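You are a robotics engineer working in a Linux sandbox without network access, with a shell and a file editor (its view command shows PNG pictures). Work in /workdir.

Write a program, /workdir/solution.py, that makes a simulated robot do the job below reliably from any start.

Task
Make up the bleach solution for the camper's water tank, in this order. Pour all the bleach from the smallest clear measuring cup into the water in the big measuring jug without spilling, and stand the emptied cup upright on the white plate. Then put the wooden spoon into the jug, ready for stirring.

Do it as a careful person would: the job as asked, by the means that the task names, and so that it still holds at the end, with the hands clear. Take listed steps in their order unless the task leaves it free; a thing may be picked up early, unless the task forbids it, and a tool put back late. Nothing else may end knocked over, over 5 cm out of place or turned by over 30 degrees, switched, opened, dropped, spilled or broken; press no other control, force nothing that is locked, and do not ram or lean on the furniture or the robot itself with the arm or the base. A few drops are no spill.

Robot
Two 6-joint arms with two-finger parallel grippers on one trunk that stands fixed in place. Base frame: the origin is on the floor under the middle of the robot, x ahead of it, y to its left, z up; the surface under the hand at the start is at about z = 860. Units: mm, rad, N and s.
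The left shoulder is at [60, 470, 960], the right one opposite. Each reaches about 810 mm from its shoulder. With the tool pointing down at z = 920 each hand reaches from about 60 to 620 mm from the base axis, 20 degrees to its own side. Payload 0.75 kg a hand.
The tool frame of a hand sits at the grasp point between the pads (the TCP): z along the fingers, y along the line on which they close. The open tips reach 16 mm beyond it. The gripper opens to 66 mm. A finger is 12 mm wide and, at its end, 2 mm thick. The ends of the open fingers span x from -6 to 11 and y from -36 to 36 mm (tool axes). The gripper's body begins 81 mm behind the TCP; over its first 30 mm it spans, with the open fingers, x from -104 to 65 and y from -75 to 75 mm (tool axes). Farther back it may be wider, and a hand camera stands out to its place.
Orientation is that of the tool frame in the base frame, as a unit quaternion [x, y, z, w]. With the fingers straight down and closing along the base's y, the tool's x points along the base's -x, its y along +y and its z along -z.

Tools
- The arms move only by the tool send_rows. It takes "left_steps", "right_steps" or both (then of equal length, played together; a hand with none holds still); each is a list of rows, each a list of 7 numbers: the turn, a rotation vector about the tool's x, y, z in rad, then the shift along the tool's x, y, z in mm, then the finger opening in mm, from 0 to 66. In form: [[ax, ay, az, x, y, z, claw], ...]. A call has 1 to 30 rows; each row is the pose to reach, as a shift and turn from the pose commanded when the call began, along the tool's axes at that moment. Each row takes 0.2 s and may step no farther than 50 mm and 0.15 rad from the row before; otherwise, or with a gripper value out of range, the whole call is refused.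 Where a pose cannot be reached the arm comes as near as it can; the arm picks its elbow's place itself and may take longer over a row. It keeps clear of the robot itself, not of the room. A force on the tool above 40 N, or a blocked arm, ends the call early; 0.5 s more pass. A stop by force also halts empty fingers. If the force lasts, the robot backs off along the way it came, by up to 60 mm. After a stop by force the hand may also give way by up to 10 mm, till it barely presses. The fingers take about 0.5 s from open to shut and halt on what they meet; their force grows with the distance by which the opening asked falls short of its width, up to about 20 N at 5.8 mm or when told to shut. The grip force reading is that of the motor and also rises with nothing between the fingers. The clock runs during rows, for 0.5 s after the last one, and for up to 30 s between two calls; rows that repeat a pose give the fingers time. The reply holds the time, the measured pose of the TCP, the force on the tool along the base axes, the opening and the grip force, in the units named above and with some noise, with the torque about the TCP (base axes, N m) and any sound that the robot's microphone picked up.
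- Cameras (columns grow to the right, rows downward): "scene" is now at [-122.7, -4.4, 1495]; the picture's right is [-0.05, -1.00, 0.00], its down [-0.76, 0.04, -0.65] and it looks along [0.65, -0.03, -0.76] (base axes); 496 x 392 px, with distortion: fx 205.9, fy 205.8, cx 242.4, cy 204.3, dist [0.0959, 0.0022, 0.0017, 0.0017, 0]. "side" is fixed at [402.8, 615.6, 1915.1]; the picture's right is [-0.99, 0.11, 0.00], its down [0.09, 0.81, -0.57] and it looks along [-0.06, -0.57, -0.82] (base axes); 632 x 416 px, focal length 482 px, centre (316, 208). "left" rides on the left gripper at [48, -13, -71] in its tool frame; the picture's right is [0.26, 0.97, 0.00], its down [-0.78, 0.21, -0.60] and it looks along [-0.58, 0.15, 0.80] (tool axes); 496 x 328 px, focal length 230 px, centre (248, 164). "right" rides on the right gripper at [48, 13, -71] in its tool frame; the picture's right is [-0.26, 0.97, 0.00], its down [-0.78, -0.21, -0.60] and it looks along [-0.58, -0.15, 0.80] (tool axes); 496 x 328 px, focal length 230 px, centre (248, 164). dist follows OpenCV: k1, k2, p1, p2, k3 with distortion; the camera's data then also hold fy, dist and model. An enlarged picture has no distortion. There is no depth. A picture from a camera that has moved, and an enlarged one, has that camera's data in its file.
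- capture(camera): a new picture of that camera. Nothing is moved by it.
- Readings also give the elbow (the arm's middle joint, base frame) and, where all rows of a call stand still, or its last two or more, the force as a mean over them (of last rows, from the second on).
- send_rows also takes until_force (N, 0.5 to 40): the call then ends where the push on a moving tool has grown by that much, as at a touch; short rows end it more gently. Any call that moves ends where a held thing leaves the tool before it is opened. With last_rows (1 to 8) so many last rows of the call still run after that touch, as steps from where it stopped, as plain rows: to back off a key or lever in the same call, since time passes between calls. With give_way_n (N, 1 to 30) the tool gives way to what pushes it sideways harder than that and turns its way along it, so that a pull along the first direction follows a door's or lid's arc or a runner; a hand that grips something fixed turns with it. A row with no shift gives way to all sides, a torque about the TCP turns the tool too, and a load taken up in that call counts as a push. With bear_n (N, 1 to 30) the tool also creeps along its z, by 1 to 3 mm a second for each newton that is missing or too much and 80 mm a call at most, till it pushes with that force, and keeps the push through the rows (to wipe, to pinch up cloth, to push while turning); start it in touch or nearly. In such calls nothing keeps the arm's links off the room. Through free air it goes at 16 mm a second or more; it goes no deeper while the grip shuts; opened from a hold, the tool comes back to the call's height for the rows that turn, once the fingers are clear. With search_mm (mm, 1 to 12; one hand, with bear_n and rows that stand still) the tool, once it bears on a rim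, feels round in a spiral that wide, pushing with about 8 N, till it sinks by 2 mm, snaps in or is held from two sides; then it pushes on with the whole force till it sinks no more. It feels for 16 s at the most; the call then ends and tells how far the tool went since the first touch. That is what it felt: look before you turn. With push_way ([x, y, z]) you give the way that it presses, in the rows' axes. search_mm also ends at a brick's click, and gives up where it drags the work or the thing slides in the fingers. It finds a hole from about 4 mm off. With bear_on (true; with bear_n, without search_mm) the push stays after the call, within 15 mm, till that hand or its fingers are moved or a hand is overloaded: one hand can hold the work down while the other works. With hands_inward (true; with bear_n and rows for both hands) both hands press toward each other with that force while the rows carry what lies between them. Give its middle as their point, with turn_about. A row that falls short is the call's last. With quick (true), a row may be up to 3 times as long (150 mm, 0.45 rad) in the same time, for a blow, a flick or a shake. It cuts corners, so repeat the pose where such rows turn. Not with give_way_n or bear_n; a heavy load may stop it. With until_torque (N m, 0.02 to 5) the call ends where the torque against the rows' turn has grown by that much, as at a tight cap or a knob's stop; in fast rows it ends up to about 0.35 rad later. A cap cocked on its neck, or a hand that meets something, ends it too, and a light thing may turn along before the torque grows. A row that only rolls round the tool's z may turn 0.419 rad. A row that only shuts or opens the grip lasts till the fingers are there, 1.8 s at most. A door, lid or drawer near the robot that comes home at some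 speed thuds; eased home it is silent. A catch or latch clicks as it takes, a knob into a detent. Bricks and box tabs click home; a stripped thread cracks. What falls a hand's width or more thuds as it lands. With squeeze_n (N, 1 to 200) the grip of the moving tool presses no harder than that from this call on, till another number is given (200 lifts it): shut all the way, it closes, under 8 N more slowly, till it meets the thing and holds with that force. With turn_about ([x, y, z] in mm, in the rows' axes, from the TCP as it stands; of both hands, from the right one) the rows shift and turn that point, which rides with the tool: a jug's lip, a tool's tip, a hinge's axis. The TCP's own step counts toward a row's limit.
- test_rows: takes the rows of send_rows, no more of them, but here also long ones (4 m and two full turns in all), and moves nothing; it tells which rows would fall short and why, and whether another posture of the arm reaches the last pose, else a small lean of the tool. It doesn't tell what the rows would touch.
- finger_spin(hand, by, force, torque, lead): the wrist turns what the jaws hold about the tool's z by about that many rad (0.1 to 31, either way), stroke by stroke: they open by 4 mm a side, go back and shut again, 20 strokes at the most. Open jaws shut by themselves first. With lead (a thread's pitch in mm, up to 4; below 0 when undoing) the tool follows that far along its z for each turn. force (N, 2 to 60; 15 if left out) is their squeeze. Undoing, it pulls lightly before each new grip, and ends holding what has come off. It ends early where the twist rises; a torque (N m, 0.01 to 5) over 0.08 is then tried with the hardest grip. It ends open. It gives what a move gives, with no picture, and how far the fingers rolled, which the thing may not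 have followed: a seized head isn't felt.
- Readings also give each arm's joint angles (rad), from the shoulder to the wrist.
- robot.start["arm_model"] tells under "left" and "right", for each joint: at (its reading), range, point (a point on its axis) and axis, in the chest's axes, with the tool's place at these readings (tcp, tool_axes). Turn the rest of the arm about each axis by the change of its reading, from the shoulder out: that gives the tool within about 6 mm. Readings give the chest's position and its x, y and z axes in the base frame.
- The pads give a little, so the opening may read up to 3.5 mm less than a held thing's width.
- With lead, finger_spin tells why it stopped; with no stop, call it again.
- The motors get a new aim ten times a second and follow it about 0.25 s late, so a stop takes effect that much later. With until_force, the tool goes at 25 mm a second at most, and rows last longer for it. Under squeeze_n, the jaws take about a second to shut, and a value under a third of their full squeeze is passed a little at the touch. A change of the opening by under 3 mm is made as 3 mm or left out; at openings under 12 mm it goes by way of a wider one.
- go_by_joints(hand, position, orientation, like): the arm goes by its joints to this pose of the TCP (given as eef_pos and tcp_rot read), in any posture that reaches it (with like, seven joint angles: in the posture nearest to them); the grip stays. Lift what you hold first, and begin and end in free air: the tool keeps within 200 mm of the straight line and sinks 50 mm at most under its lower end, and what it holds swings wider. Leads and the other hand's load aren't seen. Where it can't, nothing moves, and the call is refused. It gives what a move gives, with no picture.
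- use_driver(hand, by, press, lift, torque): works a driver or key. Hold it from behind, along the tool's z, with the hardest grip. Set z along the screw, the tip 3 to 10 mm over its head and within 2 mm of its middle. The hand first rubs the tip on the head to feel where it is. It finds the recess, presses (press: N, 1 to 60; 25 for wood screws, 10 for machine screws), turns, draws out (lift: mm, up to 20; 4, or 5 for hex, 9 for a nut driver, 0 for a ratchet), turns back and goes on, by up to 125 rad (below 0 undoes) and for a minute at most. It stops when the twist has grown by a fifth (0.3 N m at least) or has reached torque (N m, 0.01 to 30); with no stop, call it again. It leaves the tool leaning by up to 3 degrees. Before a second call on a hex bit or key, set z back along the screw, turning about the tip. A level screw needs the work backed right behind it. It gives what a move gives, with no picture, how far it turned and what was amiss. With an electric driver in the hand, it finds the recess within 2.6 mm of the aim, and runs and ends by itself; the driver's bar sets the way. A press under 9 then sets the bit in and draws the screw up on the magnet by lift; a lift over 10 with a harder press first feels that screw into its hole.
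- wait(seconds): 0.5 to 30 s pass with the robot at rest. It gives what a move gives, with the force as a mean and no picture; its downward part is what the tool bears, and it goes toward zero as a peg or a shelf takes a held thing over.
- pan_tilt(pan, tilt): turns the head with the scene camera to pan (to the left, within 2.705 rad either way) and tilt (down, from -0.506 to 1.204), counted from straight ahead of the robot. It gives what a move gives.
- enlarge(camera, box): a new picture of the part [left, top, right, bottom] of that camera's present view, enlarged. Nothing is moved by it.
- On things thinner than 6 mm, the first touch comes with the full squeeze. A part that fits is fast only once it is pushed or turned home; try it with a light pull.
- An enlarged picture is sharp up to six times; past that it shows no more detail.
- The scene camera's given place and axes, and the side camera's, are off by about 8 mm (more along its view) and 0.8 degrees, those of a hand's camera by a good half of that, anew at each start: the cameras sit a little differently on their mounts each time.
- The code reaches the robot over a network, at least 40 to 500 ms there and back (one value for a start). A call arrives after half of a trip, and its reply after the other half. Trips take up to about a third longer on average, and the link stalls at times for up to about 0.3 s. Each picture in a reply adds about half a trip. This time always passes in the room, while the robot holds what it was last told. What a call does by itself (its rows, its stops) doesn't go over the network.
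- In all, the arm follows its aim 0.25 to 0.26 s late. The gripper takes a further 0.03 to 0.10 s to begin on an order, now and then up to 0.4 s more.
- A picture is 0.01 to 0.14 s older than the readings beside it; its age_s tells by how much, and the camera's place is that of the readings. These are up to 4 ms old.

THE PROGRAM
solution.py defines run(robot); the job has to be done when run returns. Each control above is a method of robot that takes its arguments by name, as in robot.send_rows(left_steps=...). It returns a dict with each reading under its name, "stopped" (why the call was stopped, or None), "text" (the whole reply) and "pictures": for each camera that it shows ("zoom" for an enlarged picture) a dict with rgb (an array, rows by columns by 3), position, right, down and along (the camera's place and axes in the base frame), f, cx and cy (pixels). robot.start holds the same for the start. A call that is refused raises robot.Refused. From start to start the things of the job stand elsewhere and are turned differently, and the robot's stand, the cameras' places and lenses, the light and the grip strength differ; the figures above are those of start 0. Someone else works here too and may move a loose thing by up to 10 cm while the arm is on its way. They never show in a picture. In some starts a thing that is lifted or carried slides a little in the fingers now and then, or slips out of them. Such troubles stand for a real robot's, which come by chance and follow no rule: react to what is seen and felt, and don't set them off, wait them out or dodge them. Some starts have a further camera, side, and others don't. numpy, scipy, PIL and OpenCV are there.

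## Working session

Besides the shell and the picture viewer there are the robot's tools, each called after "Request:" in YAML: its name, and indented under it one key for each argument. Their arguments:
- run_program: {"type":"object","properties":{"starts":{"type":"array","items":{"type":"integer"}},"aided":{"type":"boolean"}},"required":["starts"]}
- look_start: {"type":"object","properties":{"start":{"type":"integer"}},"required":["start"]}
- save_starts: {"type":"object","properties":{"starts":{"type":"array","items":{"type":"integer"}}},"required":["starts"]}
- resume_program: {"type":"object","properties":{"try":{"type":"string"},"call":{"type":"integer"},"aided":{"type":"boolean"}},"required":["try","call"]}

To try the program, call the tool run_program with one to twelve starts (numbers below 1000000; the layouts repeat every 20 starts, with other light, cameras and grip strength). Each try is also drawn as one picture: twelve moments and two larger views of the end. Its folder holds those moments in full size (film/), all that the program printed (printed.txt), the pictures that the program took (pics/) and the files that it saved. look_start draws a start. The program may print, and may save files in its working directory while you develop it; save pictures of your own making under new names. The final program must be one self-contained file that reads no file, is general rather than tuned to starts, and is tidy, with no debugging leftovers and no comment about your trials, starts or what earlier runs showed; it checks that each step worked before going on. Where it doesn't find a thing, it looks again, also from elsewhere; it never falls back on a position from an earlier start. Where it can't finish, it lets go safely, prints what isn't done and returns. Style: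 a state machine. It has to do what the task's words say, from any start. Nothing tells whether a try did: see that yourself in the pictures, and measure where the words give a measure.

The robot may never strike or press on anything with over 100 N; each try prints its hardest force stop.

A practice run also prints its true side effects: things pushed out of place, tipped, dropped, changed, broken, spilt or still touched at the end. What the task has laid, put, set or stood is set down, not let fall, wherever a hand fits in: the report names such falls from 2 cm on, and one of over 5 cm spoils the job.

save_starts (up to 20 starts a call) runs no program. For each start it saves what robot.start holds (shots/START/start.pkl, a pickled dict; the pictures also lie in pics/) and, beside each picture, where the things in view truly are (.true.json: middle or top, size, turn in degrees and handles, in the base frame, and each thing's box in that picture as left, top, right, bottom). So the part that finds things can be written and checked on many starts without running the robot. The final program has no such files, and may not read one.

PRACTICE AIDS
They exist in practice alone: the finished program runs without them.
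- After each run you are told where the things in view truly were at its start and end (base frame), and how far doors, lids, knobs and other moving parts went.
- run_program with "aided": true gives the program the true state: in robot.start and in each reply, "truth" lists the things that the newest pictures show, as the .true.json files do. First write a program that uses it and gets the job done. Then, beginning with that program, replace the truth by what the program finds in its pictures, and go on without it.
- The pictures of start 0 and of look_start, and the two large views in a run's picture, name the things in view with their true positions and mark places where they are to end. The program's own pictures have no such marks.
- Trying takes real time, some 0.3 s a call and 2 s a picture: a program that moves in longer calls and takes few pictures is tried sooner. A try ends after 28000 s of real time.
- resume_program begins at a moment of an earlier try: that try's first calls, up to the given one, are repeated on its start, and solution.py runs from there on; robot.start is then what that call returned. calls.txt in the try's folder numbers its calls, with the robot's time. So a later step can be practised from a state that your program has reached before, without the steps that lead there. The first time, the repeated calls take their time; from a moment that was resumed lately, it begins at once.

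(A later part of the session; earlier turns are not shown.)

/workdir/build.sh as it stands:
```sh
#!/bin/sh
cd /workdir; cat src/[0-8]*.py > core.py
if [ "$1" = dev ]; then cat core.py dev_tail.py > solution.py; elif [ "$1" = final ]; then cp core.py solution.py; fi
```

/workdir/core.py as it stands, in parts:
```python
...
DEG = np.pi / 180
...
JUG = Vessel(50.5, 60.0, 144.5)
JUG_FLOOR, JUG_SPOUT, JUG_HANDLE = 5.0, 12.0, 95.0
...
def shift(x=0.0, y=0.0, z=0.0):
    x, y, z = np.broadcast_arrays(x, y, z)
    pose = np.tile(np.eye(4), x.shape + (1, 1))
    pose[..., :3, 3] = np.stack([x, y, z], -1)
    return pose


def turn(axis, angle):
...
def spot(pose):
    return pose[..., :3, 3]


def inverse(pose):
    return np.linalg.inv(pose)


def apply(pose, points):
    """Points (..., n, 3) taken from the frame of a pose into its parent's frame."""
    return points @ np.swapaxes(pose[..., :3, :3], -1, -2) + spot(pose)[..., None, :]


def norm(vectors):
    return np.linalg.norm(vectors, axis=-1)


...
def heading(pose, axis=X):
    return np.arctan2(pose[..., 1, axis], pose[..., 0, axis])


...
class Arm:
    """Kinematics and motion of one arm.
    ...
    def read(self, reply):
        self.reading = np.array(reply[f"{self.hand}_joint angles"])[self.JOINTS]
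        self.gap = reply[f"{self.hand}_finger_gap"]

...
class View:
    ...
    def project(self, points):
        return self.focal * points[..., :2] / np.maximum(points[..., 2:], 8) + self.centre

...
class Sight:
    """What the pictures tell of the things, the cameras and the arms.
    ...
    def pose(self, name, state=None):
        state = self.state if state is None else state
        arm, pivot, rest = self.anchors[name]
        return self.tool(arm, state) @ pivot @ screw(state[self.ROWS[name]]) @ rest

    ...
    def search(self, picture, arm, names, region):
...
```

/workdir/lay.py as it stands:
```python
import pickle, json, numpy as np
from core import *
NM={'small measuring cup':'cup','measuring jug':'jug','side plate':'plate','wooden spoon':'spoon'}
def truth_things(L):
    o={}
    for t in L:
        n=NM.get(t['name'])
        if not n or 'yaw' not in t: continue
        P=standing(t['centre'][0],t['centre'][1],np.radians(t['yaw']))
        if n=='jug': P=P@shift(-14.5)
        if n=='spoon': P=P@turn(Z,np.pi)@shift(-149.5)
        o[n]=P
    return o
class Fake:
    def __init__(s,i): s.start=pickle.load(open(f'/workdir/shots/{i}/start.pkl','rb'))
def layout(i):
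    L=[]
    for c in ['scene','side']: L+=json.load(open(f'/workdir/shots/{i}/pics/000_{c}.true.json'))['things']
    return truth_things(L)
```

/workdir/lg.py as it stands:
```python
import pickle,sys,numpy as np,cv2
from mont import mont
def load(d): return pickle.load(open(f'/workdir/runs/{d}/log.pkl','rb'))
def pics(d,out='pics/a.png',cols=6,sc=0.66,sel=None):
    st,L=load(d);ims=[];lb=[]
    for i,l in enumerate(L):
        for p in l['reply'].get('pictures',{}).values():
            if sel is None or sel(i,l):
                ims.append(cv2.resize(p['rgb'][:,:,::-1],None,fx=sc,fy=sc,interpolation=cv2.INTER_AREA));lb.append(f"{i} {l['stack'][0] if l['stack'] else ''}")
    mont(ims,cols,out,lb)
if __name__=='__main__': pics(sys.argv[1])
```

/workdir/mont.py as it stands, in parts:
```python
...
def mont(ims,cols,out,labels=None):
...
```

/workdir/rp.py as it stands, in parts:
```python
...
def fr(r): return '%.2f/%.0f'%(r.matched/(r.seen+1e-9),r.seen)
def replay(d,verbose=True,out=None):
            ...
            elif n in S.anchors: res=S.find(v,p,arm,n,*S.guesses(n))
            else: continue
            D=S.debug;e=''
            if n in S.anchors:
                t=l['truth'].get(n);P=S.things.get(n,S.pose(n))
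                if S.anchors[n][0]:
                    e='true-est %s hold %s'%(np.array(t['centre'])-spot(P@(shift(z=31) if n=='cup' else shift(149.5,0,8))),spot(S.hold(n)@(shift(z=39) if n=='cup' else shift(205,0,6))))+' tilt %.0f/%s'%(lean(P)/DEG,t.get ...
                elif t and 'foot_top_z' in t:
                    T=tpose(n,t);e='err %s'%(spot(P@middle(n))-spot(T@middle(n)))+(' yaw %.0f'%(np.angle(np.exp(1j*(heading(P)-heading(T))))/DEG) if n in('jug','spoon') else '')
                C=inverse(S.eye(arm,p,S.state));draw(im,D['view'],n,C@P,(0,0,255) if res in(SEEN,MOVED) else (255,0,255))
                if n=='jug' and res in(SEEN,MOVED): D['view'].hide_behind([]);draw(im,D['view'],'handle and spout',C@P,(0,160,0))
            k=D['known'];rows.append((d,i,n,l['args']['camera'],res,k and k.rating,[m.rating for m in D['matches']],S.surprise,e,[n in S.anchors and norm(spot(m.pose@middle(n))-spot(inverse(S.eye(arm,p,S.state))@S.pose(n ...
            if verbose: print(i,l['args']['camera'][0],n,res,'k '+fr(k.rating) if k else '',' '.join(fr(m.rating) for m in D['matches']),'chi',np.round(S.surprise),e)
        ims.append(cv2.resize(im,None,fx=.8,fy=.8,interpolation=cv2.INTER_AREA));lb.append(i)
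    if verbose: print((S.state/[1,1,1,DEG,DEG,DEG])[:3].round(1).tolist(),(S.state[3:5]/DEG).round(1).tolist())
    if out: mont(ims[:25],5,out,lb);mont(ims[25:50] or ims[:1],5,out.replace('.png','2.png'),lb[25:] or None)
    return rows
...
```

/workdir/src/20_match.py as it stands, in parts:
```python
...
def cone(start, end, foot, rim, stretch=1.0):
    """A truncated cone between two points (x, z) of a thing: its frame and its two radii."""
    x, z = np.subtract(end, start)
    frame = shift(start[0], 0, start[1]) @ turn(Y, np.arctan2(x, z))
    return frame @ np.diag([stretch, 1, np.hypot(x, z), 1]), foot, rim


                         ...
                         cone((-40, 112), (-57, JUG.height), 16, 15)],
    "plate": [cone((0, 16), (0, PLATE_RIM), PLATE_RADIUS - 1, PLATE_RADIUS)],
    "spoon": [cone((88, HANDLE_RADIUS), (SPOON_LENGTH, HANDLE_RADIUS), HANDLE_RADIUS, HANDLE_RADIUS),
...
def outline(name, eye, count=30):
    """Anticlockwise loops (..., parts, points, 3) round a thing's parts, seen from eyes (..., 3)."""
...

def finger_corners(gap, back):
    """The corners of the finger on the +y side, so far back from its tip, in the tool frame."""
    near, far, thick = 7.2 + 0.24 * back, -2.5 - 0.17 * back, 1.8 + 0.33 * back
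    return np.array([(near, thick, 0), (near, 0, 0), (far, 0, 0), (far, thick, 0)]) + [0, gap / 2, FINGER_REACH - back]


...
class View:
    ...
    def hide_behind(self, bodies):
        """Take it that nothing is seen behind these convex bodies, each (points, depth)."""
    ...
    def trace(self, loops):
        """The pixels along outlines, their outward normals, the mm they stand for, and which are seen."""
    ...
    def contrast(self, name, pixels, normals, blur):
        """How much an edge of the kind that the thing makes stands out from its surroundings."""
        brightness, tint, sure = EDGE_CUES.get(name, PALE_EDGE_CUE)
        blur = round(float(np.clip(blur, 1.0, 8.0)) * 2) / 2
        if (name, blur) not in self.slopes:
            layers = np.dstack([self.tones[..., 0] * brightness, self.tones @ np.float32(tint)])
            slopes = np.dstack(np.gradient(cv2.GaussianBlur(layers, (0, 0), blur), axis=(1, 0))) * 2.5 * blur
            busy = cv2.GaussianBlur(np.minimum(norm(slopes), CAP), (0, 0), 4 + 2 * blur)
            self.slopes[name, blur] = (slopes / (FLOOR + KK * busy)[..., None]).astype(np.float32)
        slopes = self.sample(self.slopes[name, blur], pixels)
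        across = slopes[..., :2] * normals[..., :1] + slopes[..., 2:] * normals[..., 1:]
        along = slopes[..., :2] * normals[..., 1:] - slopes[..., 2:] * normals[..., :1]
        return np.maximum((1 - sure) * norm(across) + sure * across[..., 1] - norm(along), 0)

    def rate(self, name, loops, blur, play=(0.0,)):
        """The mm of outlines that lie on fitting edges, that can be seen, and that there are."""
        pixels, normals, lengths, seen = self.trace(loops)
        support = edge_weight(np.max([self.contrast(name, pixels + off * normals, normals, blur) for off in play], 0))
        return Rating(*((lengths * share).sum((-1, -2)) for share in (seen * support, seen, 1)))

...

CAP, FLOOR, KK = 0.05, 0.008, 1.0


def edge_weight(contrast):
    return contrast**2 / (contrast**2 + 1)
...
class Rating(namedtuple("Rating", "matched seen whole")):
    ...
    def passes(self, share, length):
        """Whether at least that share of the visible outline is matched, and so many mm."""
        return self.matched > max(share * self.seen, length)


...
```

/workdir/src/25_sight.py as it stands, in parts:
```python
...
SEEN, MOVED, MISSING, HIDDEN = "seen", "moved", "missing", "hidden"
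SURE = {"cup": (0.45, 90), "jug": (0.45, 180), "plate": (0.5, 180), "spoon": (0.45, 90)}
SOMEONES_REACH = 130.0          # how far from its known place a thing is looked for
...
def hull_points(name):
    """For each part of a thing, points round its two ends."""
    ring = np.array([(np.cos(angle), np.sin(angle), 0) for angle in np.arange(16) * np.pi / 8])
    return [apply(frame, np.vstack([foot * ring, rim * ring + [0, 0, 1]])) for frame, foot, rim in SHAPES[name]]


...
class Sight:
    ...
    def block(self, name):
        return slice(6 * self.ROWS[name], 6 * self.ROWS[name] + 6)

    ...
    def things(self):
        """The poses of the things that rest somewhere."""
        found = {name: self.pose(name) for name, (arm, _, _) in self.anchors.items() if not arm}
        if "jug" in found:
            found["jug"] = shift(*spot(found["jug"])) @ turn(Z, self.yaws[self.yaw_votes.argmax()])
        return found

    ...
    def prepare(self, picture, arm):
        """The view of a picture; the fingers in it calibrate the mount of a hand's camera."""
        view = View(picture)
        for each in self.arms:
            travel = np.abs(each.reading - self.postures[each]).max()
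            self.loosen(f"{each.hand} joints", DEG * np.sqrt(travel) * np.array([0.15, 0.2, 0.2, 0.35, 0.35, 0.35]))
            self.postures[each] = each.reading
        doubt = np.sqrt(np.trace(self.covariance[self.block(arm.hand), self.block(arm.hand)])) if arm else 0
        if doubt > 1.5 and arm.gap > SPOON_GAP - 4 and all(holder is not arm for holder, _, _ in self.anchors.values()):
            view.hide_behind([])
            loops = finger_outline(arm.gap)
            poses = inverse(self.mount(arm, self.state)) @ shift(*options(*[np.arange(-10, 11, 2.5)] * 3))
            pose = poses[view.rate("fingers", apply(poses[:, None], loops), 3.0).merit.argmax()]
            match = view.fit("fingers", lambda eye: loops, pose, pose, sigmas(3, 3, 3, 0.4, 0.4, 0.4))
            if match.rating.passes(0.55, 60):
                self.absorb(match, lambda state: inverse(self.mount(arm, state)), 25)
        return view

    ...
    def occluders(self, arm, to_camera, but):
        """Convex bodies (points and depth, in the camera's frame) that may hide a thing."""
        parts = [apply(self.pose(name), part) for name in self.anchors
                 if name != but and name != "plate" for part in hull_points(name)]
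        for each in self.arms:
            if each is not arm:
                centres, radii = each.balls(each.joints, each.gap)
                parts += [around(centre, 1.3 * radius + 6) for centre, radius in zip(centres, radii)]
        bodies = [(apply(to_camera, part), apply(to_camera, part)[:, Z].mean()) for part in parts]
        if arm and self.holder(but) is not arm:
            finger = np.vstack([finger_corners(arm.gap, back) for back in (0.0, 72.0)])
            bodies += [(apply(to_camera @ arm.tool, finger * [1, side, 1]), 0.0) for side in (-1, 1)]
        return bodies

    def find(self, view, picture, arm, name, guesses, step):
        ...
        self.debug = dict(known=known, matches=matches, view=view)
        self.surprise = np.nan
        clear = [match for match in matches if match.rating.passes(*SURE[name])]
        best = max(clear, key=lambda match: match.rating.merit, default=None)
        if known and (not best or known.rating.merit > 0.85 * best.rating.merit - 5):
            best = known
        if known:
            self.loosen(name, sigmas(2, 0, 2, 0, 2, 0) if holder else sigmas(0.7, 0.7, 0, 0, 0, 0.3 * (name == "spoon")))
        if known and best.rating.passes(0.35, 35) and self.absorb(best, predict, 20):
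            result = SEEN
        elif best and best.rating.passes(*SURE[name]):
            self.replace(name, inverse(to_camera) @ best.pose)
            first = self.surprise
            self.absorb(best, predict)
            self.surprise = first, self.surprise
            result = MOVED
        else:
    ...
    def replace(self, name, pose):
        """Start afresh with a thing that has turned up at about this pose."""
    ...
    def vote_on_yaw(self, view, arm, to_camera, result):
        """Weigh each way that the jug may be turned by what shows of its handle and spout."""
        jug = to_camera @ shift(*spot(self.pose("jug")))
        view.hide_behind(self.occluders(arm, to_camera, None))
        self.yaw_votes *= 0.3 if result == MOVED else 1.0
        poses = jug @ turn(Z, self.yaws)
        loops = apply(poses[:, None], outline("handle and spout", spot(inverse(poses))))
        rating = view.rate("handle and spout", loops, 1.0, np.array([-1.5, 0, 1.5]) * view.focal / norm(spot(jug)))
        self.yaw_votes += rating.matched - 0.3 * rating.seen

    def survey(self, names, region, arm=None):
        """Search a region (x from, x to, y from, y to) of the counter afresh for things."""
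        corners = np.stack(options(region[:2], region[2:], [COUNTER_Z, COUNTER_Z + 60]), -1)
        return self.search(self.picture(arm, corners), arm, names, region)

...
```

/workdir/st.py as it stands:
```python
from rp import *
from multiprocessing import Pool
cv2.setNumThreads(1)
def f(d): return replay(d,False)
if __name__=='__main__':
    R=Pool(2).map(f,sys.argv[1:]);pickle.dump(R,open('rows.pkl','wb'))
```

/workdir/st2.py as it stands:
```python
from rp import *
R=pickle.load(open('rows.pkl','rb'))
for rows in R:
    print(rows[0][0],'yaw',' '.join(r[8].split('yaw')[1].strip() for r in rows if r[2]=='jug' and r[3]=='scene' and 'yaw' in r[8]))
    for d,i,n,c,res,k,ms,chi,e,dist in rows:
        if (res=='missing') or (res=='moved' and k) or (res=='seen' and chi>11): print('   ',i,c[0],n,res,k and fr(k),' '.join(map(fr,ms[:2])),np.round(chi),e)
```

```bash
cd /workdir && python3 rp.py 005_start9 | grep -E "jug|held|hold" | cut -c1-130 | head -24 && python3 -c "
import cv2;i=cv2.imread('pics/a.png');cv2.imwrite('pics/b.png',i[:940])"
```

```text
4 s jug moved  0.85/511 0.50/530 chi [nan  0.] err [ 6.  0. -0.] yaw 112
5 s jug seen k 0.84/511 0.84/511 chi 0.0 err [ 6.  1. -0.] yaw 112
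7 s jug seen k 0.88/511 0.88/511 chi 0.0 err [ 6.  1. -0.] yaw 112
8 r jug seen k 0.71/373 0.71/373 0.54/283 0.50/177 chi 1.0 err [ 8. -3. -0.] yaw 112
10 s jug seen k 0.89/511 0.89/511 chi 1.0 err [ 8. -3. -0.] yaw 112
11 r jug seen k 0.87/315 0.87/315 0.45/222 0.51/170 chi 2.0 err [ 7. -6.  0.] yaw 112
20 r cup seen k 0.70/211 0.65/207 0.74/212 0.52/196 chi 1.0 true-est [-7.  8.  2.] hold [-4. -0. -4.] tilt 4/1
22 s jug seen k 0.90/511 0.90/511 chi 1.0 err [ 8. -5.  0.] yaw 112
24 s jug seen k 0.91/385 0.91/385 chi 0.0 err [ 8. -5.  0.] yaw 112
26 r cup seen k 0.75/209 0.75/209 0.55/201 0.55/190 chi 2.0 true-est [-6.  8.  4.] hold [-4.  0. -4.] tilt 7/2
26 r jug seen k 0.93/87 0.70/199 0.70/177 0.79/143 chi 1.0 err [ 8. -5.  0.] yaw 112
29 r cup seen k 0.86/212 0.86/212 0.61/201 0.86/212 chi 6.0 true-est [-6.  5.  1.] hold [-4. -0. -4.] tilt 47/45
29 r jug seen k 0.88/69 0.67/119 0.61/88 0.63/69 chi 1.0 err [ 8. -5.  0.] yaw 112
32 r cup seen k 0.73/209 0.73/209 0.71/208 0.80/212 chi 5.0 true-est [-7.  7.  0.] hold [-4. -0. -4.] tilt 87/87
32 r jug seen k 0.74/55 0.93/71 0.79/40 0.00/0 chi 1.0 err [ 8. -6.  0.] yaw 112
35 r cup seen k 0.79/212 0.79/212 0.63/172 0.78/210 chi 3.0 true-est [-6.  5. -2.] hold [-4. -0. -4.] tilt 116/117
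35 r jug seen k 0.72/138 0.74/138 0.42/125 0.00/0 chi 1.0 err [ 8. -5.  0.] yaw 112
44 r cup seen k 0.75/212 0.76/212 0.59/213 0.64/208 chi 5.0 true-est [-7. 10. -0.] hold [-5. -1. -3.] tilt 2/1
47 r cup seen k 0.81/212 0.81/212 0.51/181 0.80/213 chi 2.0 true-est [-7. 10.  2.] hold [-5. -1. -3.] tilt 1/1
58 s jug seen k 0.89/511 0.89/511 chi 0.0 err [ 8. -5.  0.] yaw 112
59 l jug seen k 0.88/394 0.88/394 0.41/300 0.44/312 chi 1.0 err [ 5. -3.  0.] yaw 0
75 s jug seen k 0.88/511 0.88/511 chi 0.0 err [1. 1. 0.] yaw 0
76 l jug seen k 0.98/108 0.98/108 0.53/98 0.44/103 chi 1.0 err [1. 0. 0.] yaw 0
92 s jug seen k 0.88/511 0.88/511 chi 0.0 err [ 4. -1.  1.] yaw 0
```

View /workdir/pics/b.png

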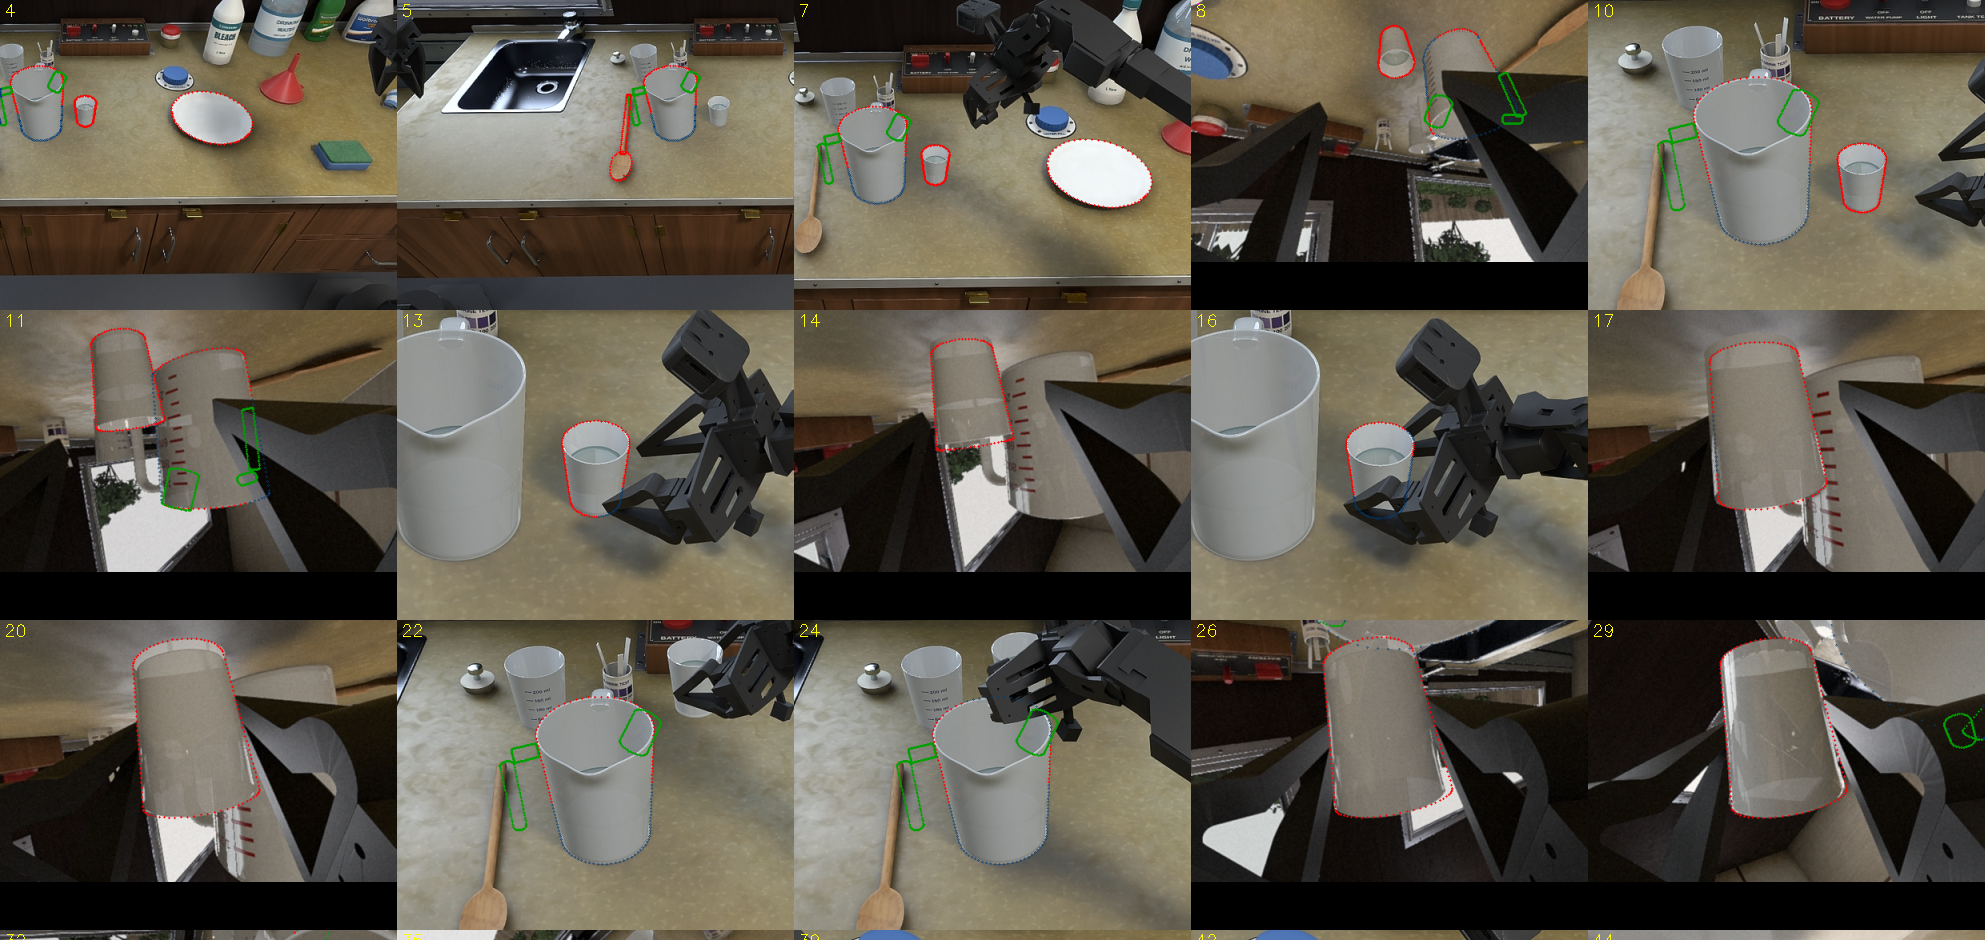

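```bash
cd /workdir && python3 - <<'E'
s=open('src/20_match.py').read()
a=s.index('    "handle and spout"');b=s.index('    "plate": [cone')
s=s[:a]+'    "jug handle": [cone((62, 137), (86, 137), 7, 7), cone((94, 127), (93, 44), 7, 7)],\n'+s[b:]
s=s.replace('''def finger_corners''','''def spout_outline(bulge):
    """The jug's rim opposite its handle, bulging by so much."""
    angles = np.linspace(-0.3, 0.3, 24)
    radii = JUG.rim + bulge * np.exp(-(angles / 0.3) ** 2)
    return spot(turn(Z, angles) @ shift(-radii, 0, JUG.height))[None]


def finger_corners''')
s=s.replace("CAP, FLOOR, KK = 0.05, 0.008, 1.0\n\n\n","").replace("CAP)","0.05)").replace("(FLOOR + KK * busy)","(0.008 + busy)")
open('src/20_match.py','w').write(s)
s=open('src/25_sight.py').read()
a=s.index('        view.hide_behind(self.occluders(arm, to_camera, None))');b=s.index('    def survey(')
s=s[:a]+'''        poses = (jug @ turn(Z, self.yaws))[:, None]
        play = np.array([-1.5, 0, 1.5]) * view.focal / norm(spot(jug))
        spout, plain = (view.rate("jug", apply(poses, spout_outline(bulge)), 1.0, play) for bulge in (JUG_SPOUT, -1))
        view.hide_behind(self.occluders(arm, to_camera, None))
        handle = view.rate("jug", apply(poses, outline("jug handle", spot(inverse(poses[:, 0])))), 1.0, play)
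        self.yaw_votes *= 0.3 if result == MOVED else 1.0
        self.yaw_votes += handle.merit + 3 * (spout.merit - plain.merit)

'''+s[b:]
s=s.replace('SURE = {"cup": (0.45, 90), "jug": (0.45, 180), "plate": (0.5, 180), "spoon": (0.45, 90)}','SURE = {"cup": (0.7, 110), "jug": (0.62, 220), "plate": (0.8, 220), "spoon": (0.66, 110)}').replace('passes(0.35, 35)','passes(0.48, 40)').replace('passes(0.55, 60)','passes(0.7, 80)')
open('src/25_sight.py','w').write(s)
s=open('rp.py').read().replace("'handle and spout'","'jug handle'")
s=s.replace("    if verbose: print((S.state","    rows.append((d,0,'fing','x','',None,[],0,str([round(float(np.sqrt(np.trace(S.covariance[S.block(h),S.block(h)]))),1) for h in A]),[]))\n    if verbose: print((S.state")
s=s.replace("+(' yaw %.0f'%(np.angle(np.exp(1j*(heading(P)-heading(T))))/DEG)","+((' m%.0f'%(S.yaw_votes.max()-S.yaw_votes[np.cos(S.yaws-heading(P))<.85].max()) if n=='jug' else '')+' yaw %.0f'%(np.angle(np.exp(1j*(heading(P)-heading(T))))/DEG)")
open('rp.py','w').write(s)
s=open('st2.py').read().replace("r[8].split('yaw')[1].strip()","r[8].split(' m')[1].replace(' yaw ',':')").replace("rows[0][0],","rows[0][0],rows[-1][8],")
open('st2.py','w').write(s)
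E
./build.sh; export OMP_NUM_THREADS=1 OPENBLAS_NUM_THREADS=1; python3 st.py 004_start0 004_start1 005_start{2,3,4,5,6,7,8,9} 2>&1 | tail -3 && python3 st2.py
```

```text
    raise self._value
KeyError: 'cup'Traceback (most recent call last):
  File "/workdir/st2.py", line 4, in <module>
    print(rows[0][0],rows[-1][8],'yaw',' '.join(r[8].split(' m')[1].replace(' yaw ',':') for r in rows if r[2]=='jug' and r[3]=='scene' and 'yaw' in r[8]))
                                       ~~~~~~~~^^^^^^^^^^^^^^^^^^^^^^^^^^^^^^^^^^^^^^^^^^^^^^^^^^^^^^^^^^^^^^^^^^^^^^^^^^^^^^^^^^^^^^^^^^^^^^^^^^^^^^^^^^^
  File "/workdir/st2.py", line 4, in <genexpr>
    print(rows[0][0],rows[-1][8],'yaw',' '.join(r[8].split(' m')[1].replace(' yaw ',':') for r in rows if r[2]=='jug' and r[3]=='scene' and 'yaw' in r[8]))
                                                ~~~~~~~~~~~~~~~~^^^
IndexError: list index out of range
```

```bash
cd /workdir && python3 - <<'E'
from rp import *
R=pickle.load(open('rows.pkl','rb'))
for rows in R:
    print(rows[0][0],[(r[2],[fr(m) for m in r[6][:3]]) for r in rows if r[1]<=(9 if rows[0][0][-1]=='5' else 5) and r[2]=='cup'][:1])
E
python3 rp.py 004_start0 2>&1 | head -3
```

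```text
004_start0 [('cup', ['0.97/224', '0.63/229', '0.66/161'])]
004_start1 [('cup', ['0.88/221', '0.56/227', '0.50/231'])]
005_start2 [('cup', ['0.86/221', '0.59/227', '0.63/153'])]
005_start3 [('cup', ['0.90/216', '0.61/225', '0.68/147'])]
005_start4 [('cup', ['0.88/221', '0.48/228', '0.83/56'])]
005_start5 [('cup', ['0.70/221', '0.53/227', '0.57/164'])]
005_start6 [('cup', ['0.94/215', '0.58/239', '0.63/224'])]
005_start7 [('cup', ['0.92/217', '0.62/228', '0.96/44'])]
005_start8 [('cup', ['0.92/219', '0.53/227', '0.68/134'])]
005_start9 [('cup', ['0.93/220', '0.57/227', '0.72/54'])]
4 s plate moved  0.99/562 chi [nan  0.] err [ 14. -18.   0.]
4 s jug moved  0.86/505 0.53/521 chi [nan  1.] err [ 14. -16.  -0.] m217 yaw 1
4 s cup moved  0.97/224 0.63/229 0.66/161 chi [nan  0.] err [ 12. -15.  -0.]
```

```bash
cd /workdir && cat > sv.py <<'E'
from rp import *
ims=[];lb=[]
for d in sys.argv[1:]:
    st,L=load(d)
    class F: start=st
    A={h:Arm(F,h) for h in('right','left')};S=Sight(F,list(A.values()))
    for l in L:
        r=l['reply']
        if 'right_joint angles' in r:
            for a in A.values(): a.read(r)
        if l['call']=='enlarge': break
    p=r['pictures']['zoom'];S.search(p,None,['plate','jug','cup'],(230,760,-560,130));D=S.debug
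    for m in D['matches']:
        u=D['view'].project(spot(m.pose@shift(z=31)));sc=4
        M=np.float32([[sc,0,160-sc*(u[0]-.5)],[0,sc,160-sc*(u[1]-.5)]]);im=cv2.warpAffine(p['rgb'][:,:,::-1].copy(),M,(320,320),flags=cv2.INTER_CUBIC)
        px,n,ln,seen=D['view'].trace(apply(m.pose,outline('cup',spot(inverse(m.pose)),10)))
        for q in px.reshape(-1,2): cv2.circle(im,tuple(np.round(160+sc*(q-u)).astype(int)),1,(0,0,255),-1)
        ims.append(im);lb.append(d[-1]+' '+fr(m.rating))
mont(ims,6,'pics/a.png',lb)
E
python3 sv.py 005_start5 004_start0 005_start3 005_start6
```

```text
(no output)
```

View /workdir/pics/a.png

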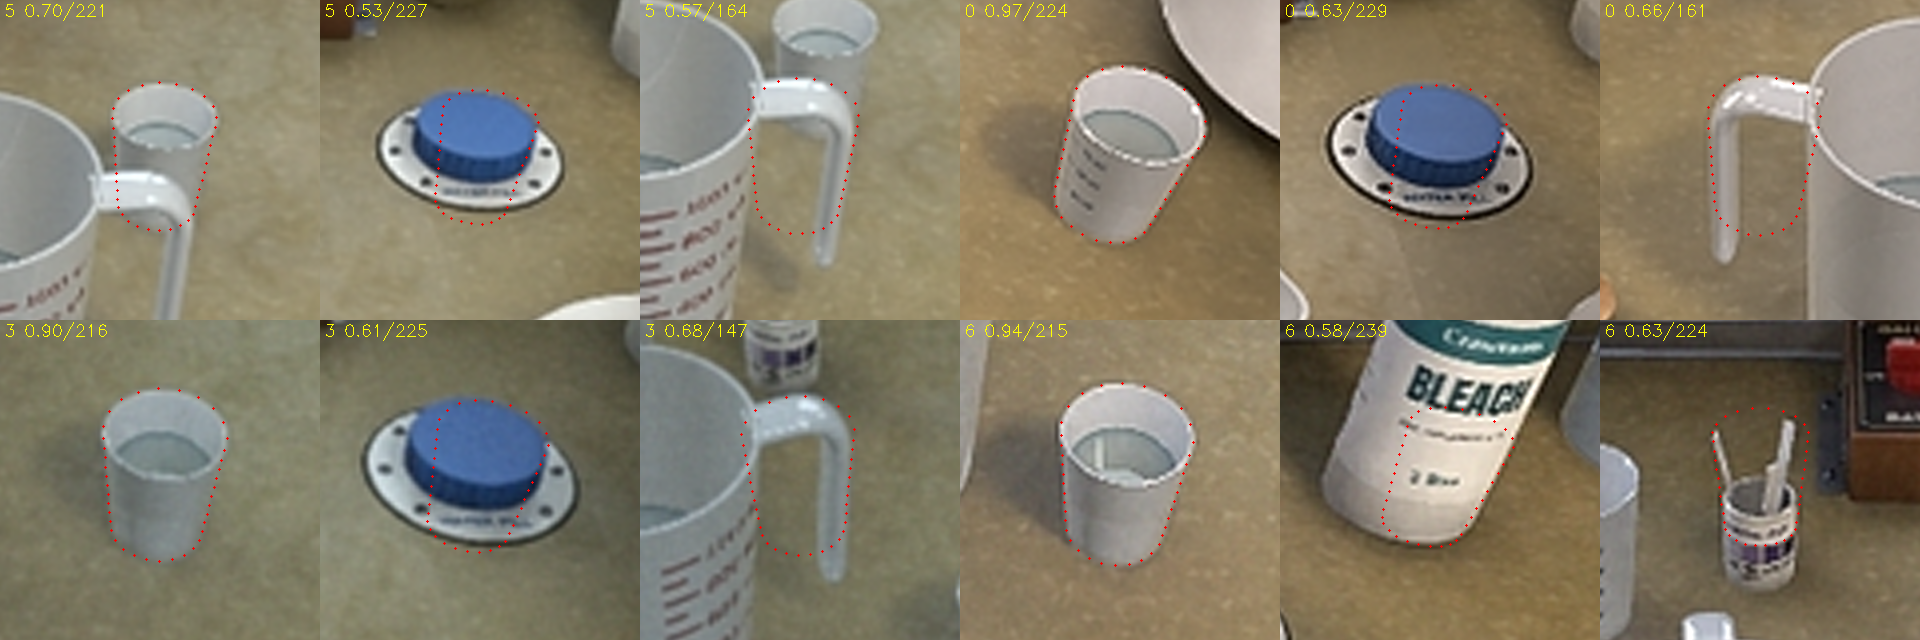

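```bash
cd /workdir && python3 - <<'E'
s=open('src/25_sight.py').read()
s=s.replace('''        parts = [apply(self.pose(name), part) for name in self.anchors
                 if name != but and name != "plate" for part in hull_points(name)]
''','''        poses = {name: self.pose(name) for name in self.anchors if name not in (but, "plate")}
        if "jug" in poses and but != "jug handle":
            poses["jug handle"] = self.things["jug"]
        parts = [apply(pose, part) for name, pose in poses.items() for part in hull_points(name)]
''').replace("self.occluders(arm, to_camera, None)",'self.occluders(arm, to_camera, "jug handle")')
open('src/25_sight.py','w').write(s)
E
./build.sh; export OMP_NUM_THREADS=1 OPENBLAS_NUM_THREADS=1; python3 st.py 004_start0 004_start1 005_start{2,3,4,5,6,7,8,9} 2>&1 | tail -3 && python3 st2.py && python3 - <<'E'
from rp import *
R=pickle.load(open('rows.pkl','rb'))
for rows in R:
    for nm in('cup','spoon'):
        print(rows[0][0][-1],nm,' '.join(r[8].split('hold')[1].replace(' tilt ','').replace('.','').replace('  ',' ').strip() for r in rows if r[2]==nm and 'hold' in r[8]))
print([fr(r[6][0]) for rows in R for r in rows[:3] if r[2]=='cup'])
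E
```

```text
004_start0 [1.3, 1.3] yaw 217:1 314:5 544:5 851:1 1099:1 1214:5 1537:1 1741:1 1984:1
    53 s cup moved 0.53/234 0.72/234 [36.  1.] err [ 0. -1. -0.]
    64 s spoon moved 0.09/609 0.78/662 0.63/664 [2072.    0.] err [ 3. -5. -0.] yaw 0
    65 l spoon seen 0.77/311 0.76/311 0.14/115 11.0 err [-2. -1. -0.] yaw 1
004_start1 [1.3, 1.3] yaw 16:-13 38:-13 90:-13 211:-13 295:-13 329:-13 439:-1 543:-1 650:-1
    66 s spoon moved 0.03/671 0.78/651 0.76/645 [2712.    0.] err [-4.  3.  0.] yaw 1
005_start2 [1.2, 1.3] yaw 168:4 335:4 514:4 771:4 895:4 1010:0 1395:0
    17 r cup moved 0.84/195 0.85/195 0.84/33 [79.  1.] err [ 4. -1. -0.]
005_start3 [1.3, 1.5] yaw 138:-6 388:-6 630:-6 814:-2 1021:-2 1225:-2 1539:-2 1721:-2 1950:-2
005_start4 [1.5, 6.7] yaw 167:2 316:2 490:2 766:2 966:2 1072:2
    17 r cup moved 0.57/148 0.91/197 0.47/24 [136.   0.] err [ 3. -0. -0.]
005_start5 [1.2, 1.4] yaw 229:-5 463:-5 701:-5 928:-5 1175:-5 1304:-5 1597:-6 1836:-6 2076:-6 2313:-6
005_start6 [1.2, 1.4] yaw 191:-2 384:-2 588:-2 924:-2 1213:-2 1366:-2 1573:-2 1882:-2 2067:-2
005_start7 [1.4, 1.4] yaw 140:-2 268:2 402:2 690:2 824:2 913:2 1197:2 1179:2 1305:2
    17 r cup moved 0.77/200 0.76/200 0.46/78 [98.  1.] err [ 5. -3. -0.]
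    64 s spoon moved 0.01/209 0.96/128 0.96/129 [1893.   -0.] err [0. 2. 0.] yaw 0
005_start8 [1.3, 1.4] yaw 236:-1 477:-1 724:-1 1012:-1 1293:-1 1492:-1 1739:-1 1978:-1 2229:-1
    53 s cup seen 0.54/229 0.54/229 19.0 err [ 1. -2.  0.]
005_start9 [1.3, 1.3] yaw 99:0 196:0 314:0 541:0 733:0 865:0 1222:0 1495:0 1638:0
    17 r cup missing 0.66/182 0.30/123 0.03/15 33.0 err [  8. -15.  -0.]
    65 l spoon moved 0.04/332 0.75/317 0.59/315 [1875.    1.] err [ 2. -4. -0.] yaw 0
    67 s spoon moved 0.45/158 0.89/145 0.68/128 [181.   5.] err [ 0. -3.  3.] yaw -1
    75 s spoon moved 0.79/514 0.77/515 0.77/521 [741.   2.] err [-1. -4.  5.] yaw 1
0 cup [-6 -0 -0]1/0 [-6 0 -1]2/1 [-5 0 -2]49/48 [-5 0 -2]91/92 [-6 0 -1]113/114 [-6 0 -1]1/1 [-6 0 -1]0/1
0 spoon [9 0 9]3/5 [ 8 0 10]98/97 [ 8 0 10]99/97
1 cup [-2 -1 2]4/3 [-2 -1 1]4/3 [-2 -1 2]45/46 [-2 -2 2]91/91 [-2 -2 2]115/116 [-2 -2 2]5/4 [-2 -2 2]4/4
1 spoon [13 0 6]1/2 [13 0 8]101/103 [15 0 8]102/102
2 cup [-8 -1 13]1/0 [-8 -1 13]3/2 [-8 -1 13]51/51 [-8 -1 13]96/95 [-8 -1 13]119/119 [-9 -1 13]1/2 [-9 -1 13]2/2
2 spoon 
3 cup [-4 -0 6]0/0 [-4 -0 6]3/3 [-4 -1 6]51/51 [-4 -1 6]96/97 [-4 -0 6]118/119 [-4 -0 6]4/5 [-4 -0 6]2/3
3 spoon [ 6 0 13]3/2 [ 7 0 14]100/99 [ 7 1 14]102/100
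4 cup [-6 -0 17]1/0 [-6 -0 17]2/2 [-6 -0 18]47/47 [-7 -0 18]93/92 [-7 -0 18]121/121
4 spoon 
5 cup [-2 0 -4]2/0 [-2 1 -7]5/3 [-2 1 -5]50/48 [-2 0 -5]93/93 [-2 0 -4]115/116 [-2 0 -4]3/2 [-2 0 -4]2/2
5 spoon [ 6 0 14]2/1 [ 5 0 13]94/93 [ 6 -0 12]95/92
6 cup [ 3 -0 -6]1/1 [ 3 -0 -6]3/3 [ 3 -0 -6]52/52 [ 3 -0 -6]95/96 [ 3 -0 -6]117/118 [ 3 -0 -6]3/3 [ 3 -0 -6]3/3
6 spoon [ 8 0 11]3/5 [ 8 0 12]111/108 [8 0 9]109/109
7 cup [-6 -1 20]2/1 [-6 -1 20]4/4 [-6 -1 21]48/48 [-6 -1 20]92/92 [-6 -1 20]121/121 [-6 -1 20]5/4 [-7 -1 21]2/0
7 spoon [ 4 1 13]1/3 [ 1 2 17]99/99 [-2 2 18]99/99
8 cup [-1 -0 2]0/0 [-1 -0 2]2/2 [-1 -0 2]49/50 [-1 -0 2]93/94 [-1 -0 2]115/115 [-1 -0 2]1/1 [-1 -0 2]1/1
8 spoon [ 7 0 12]1/5 [ 9 0 13]82/84 [ 7 0 14]80/83
9 cup [-4 -0 -5]5/1 [-4 0 -5]8/2 [-4 -0 -5]47/45 [-4 -0 -5]87/87 [-4 -0 -5]115/117 [-4 -1 -4]3/1 [-4 -1 -3]1/1
9 spoon 
['0.97/224', '0.88/221', '0.86/221', '0.90/216', '0.88/221', '0.88/161', '0.94/215', '0.92/217', '0.92/219', '0.93/220']
```

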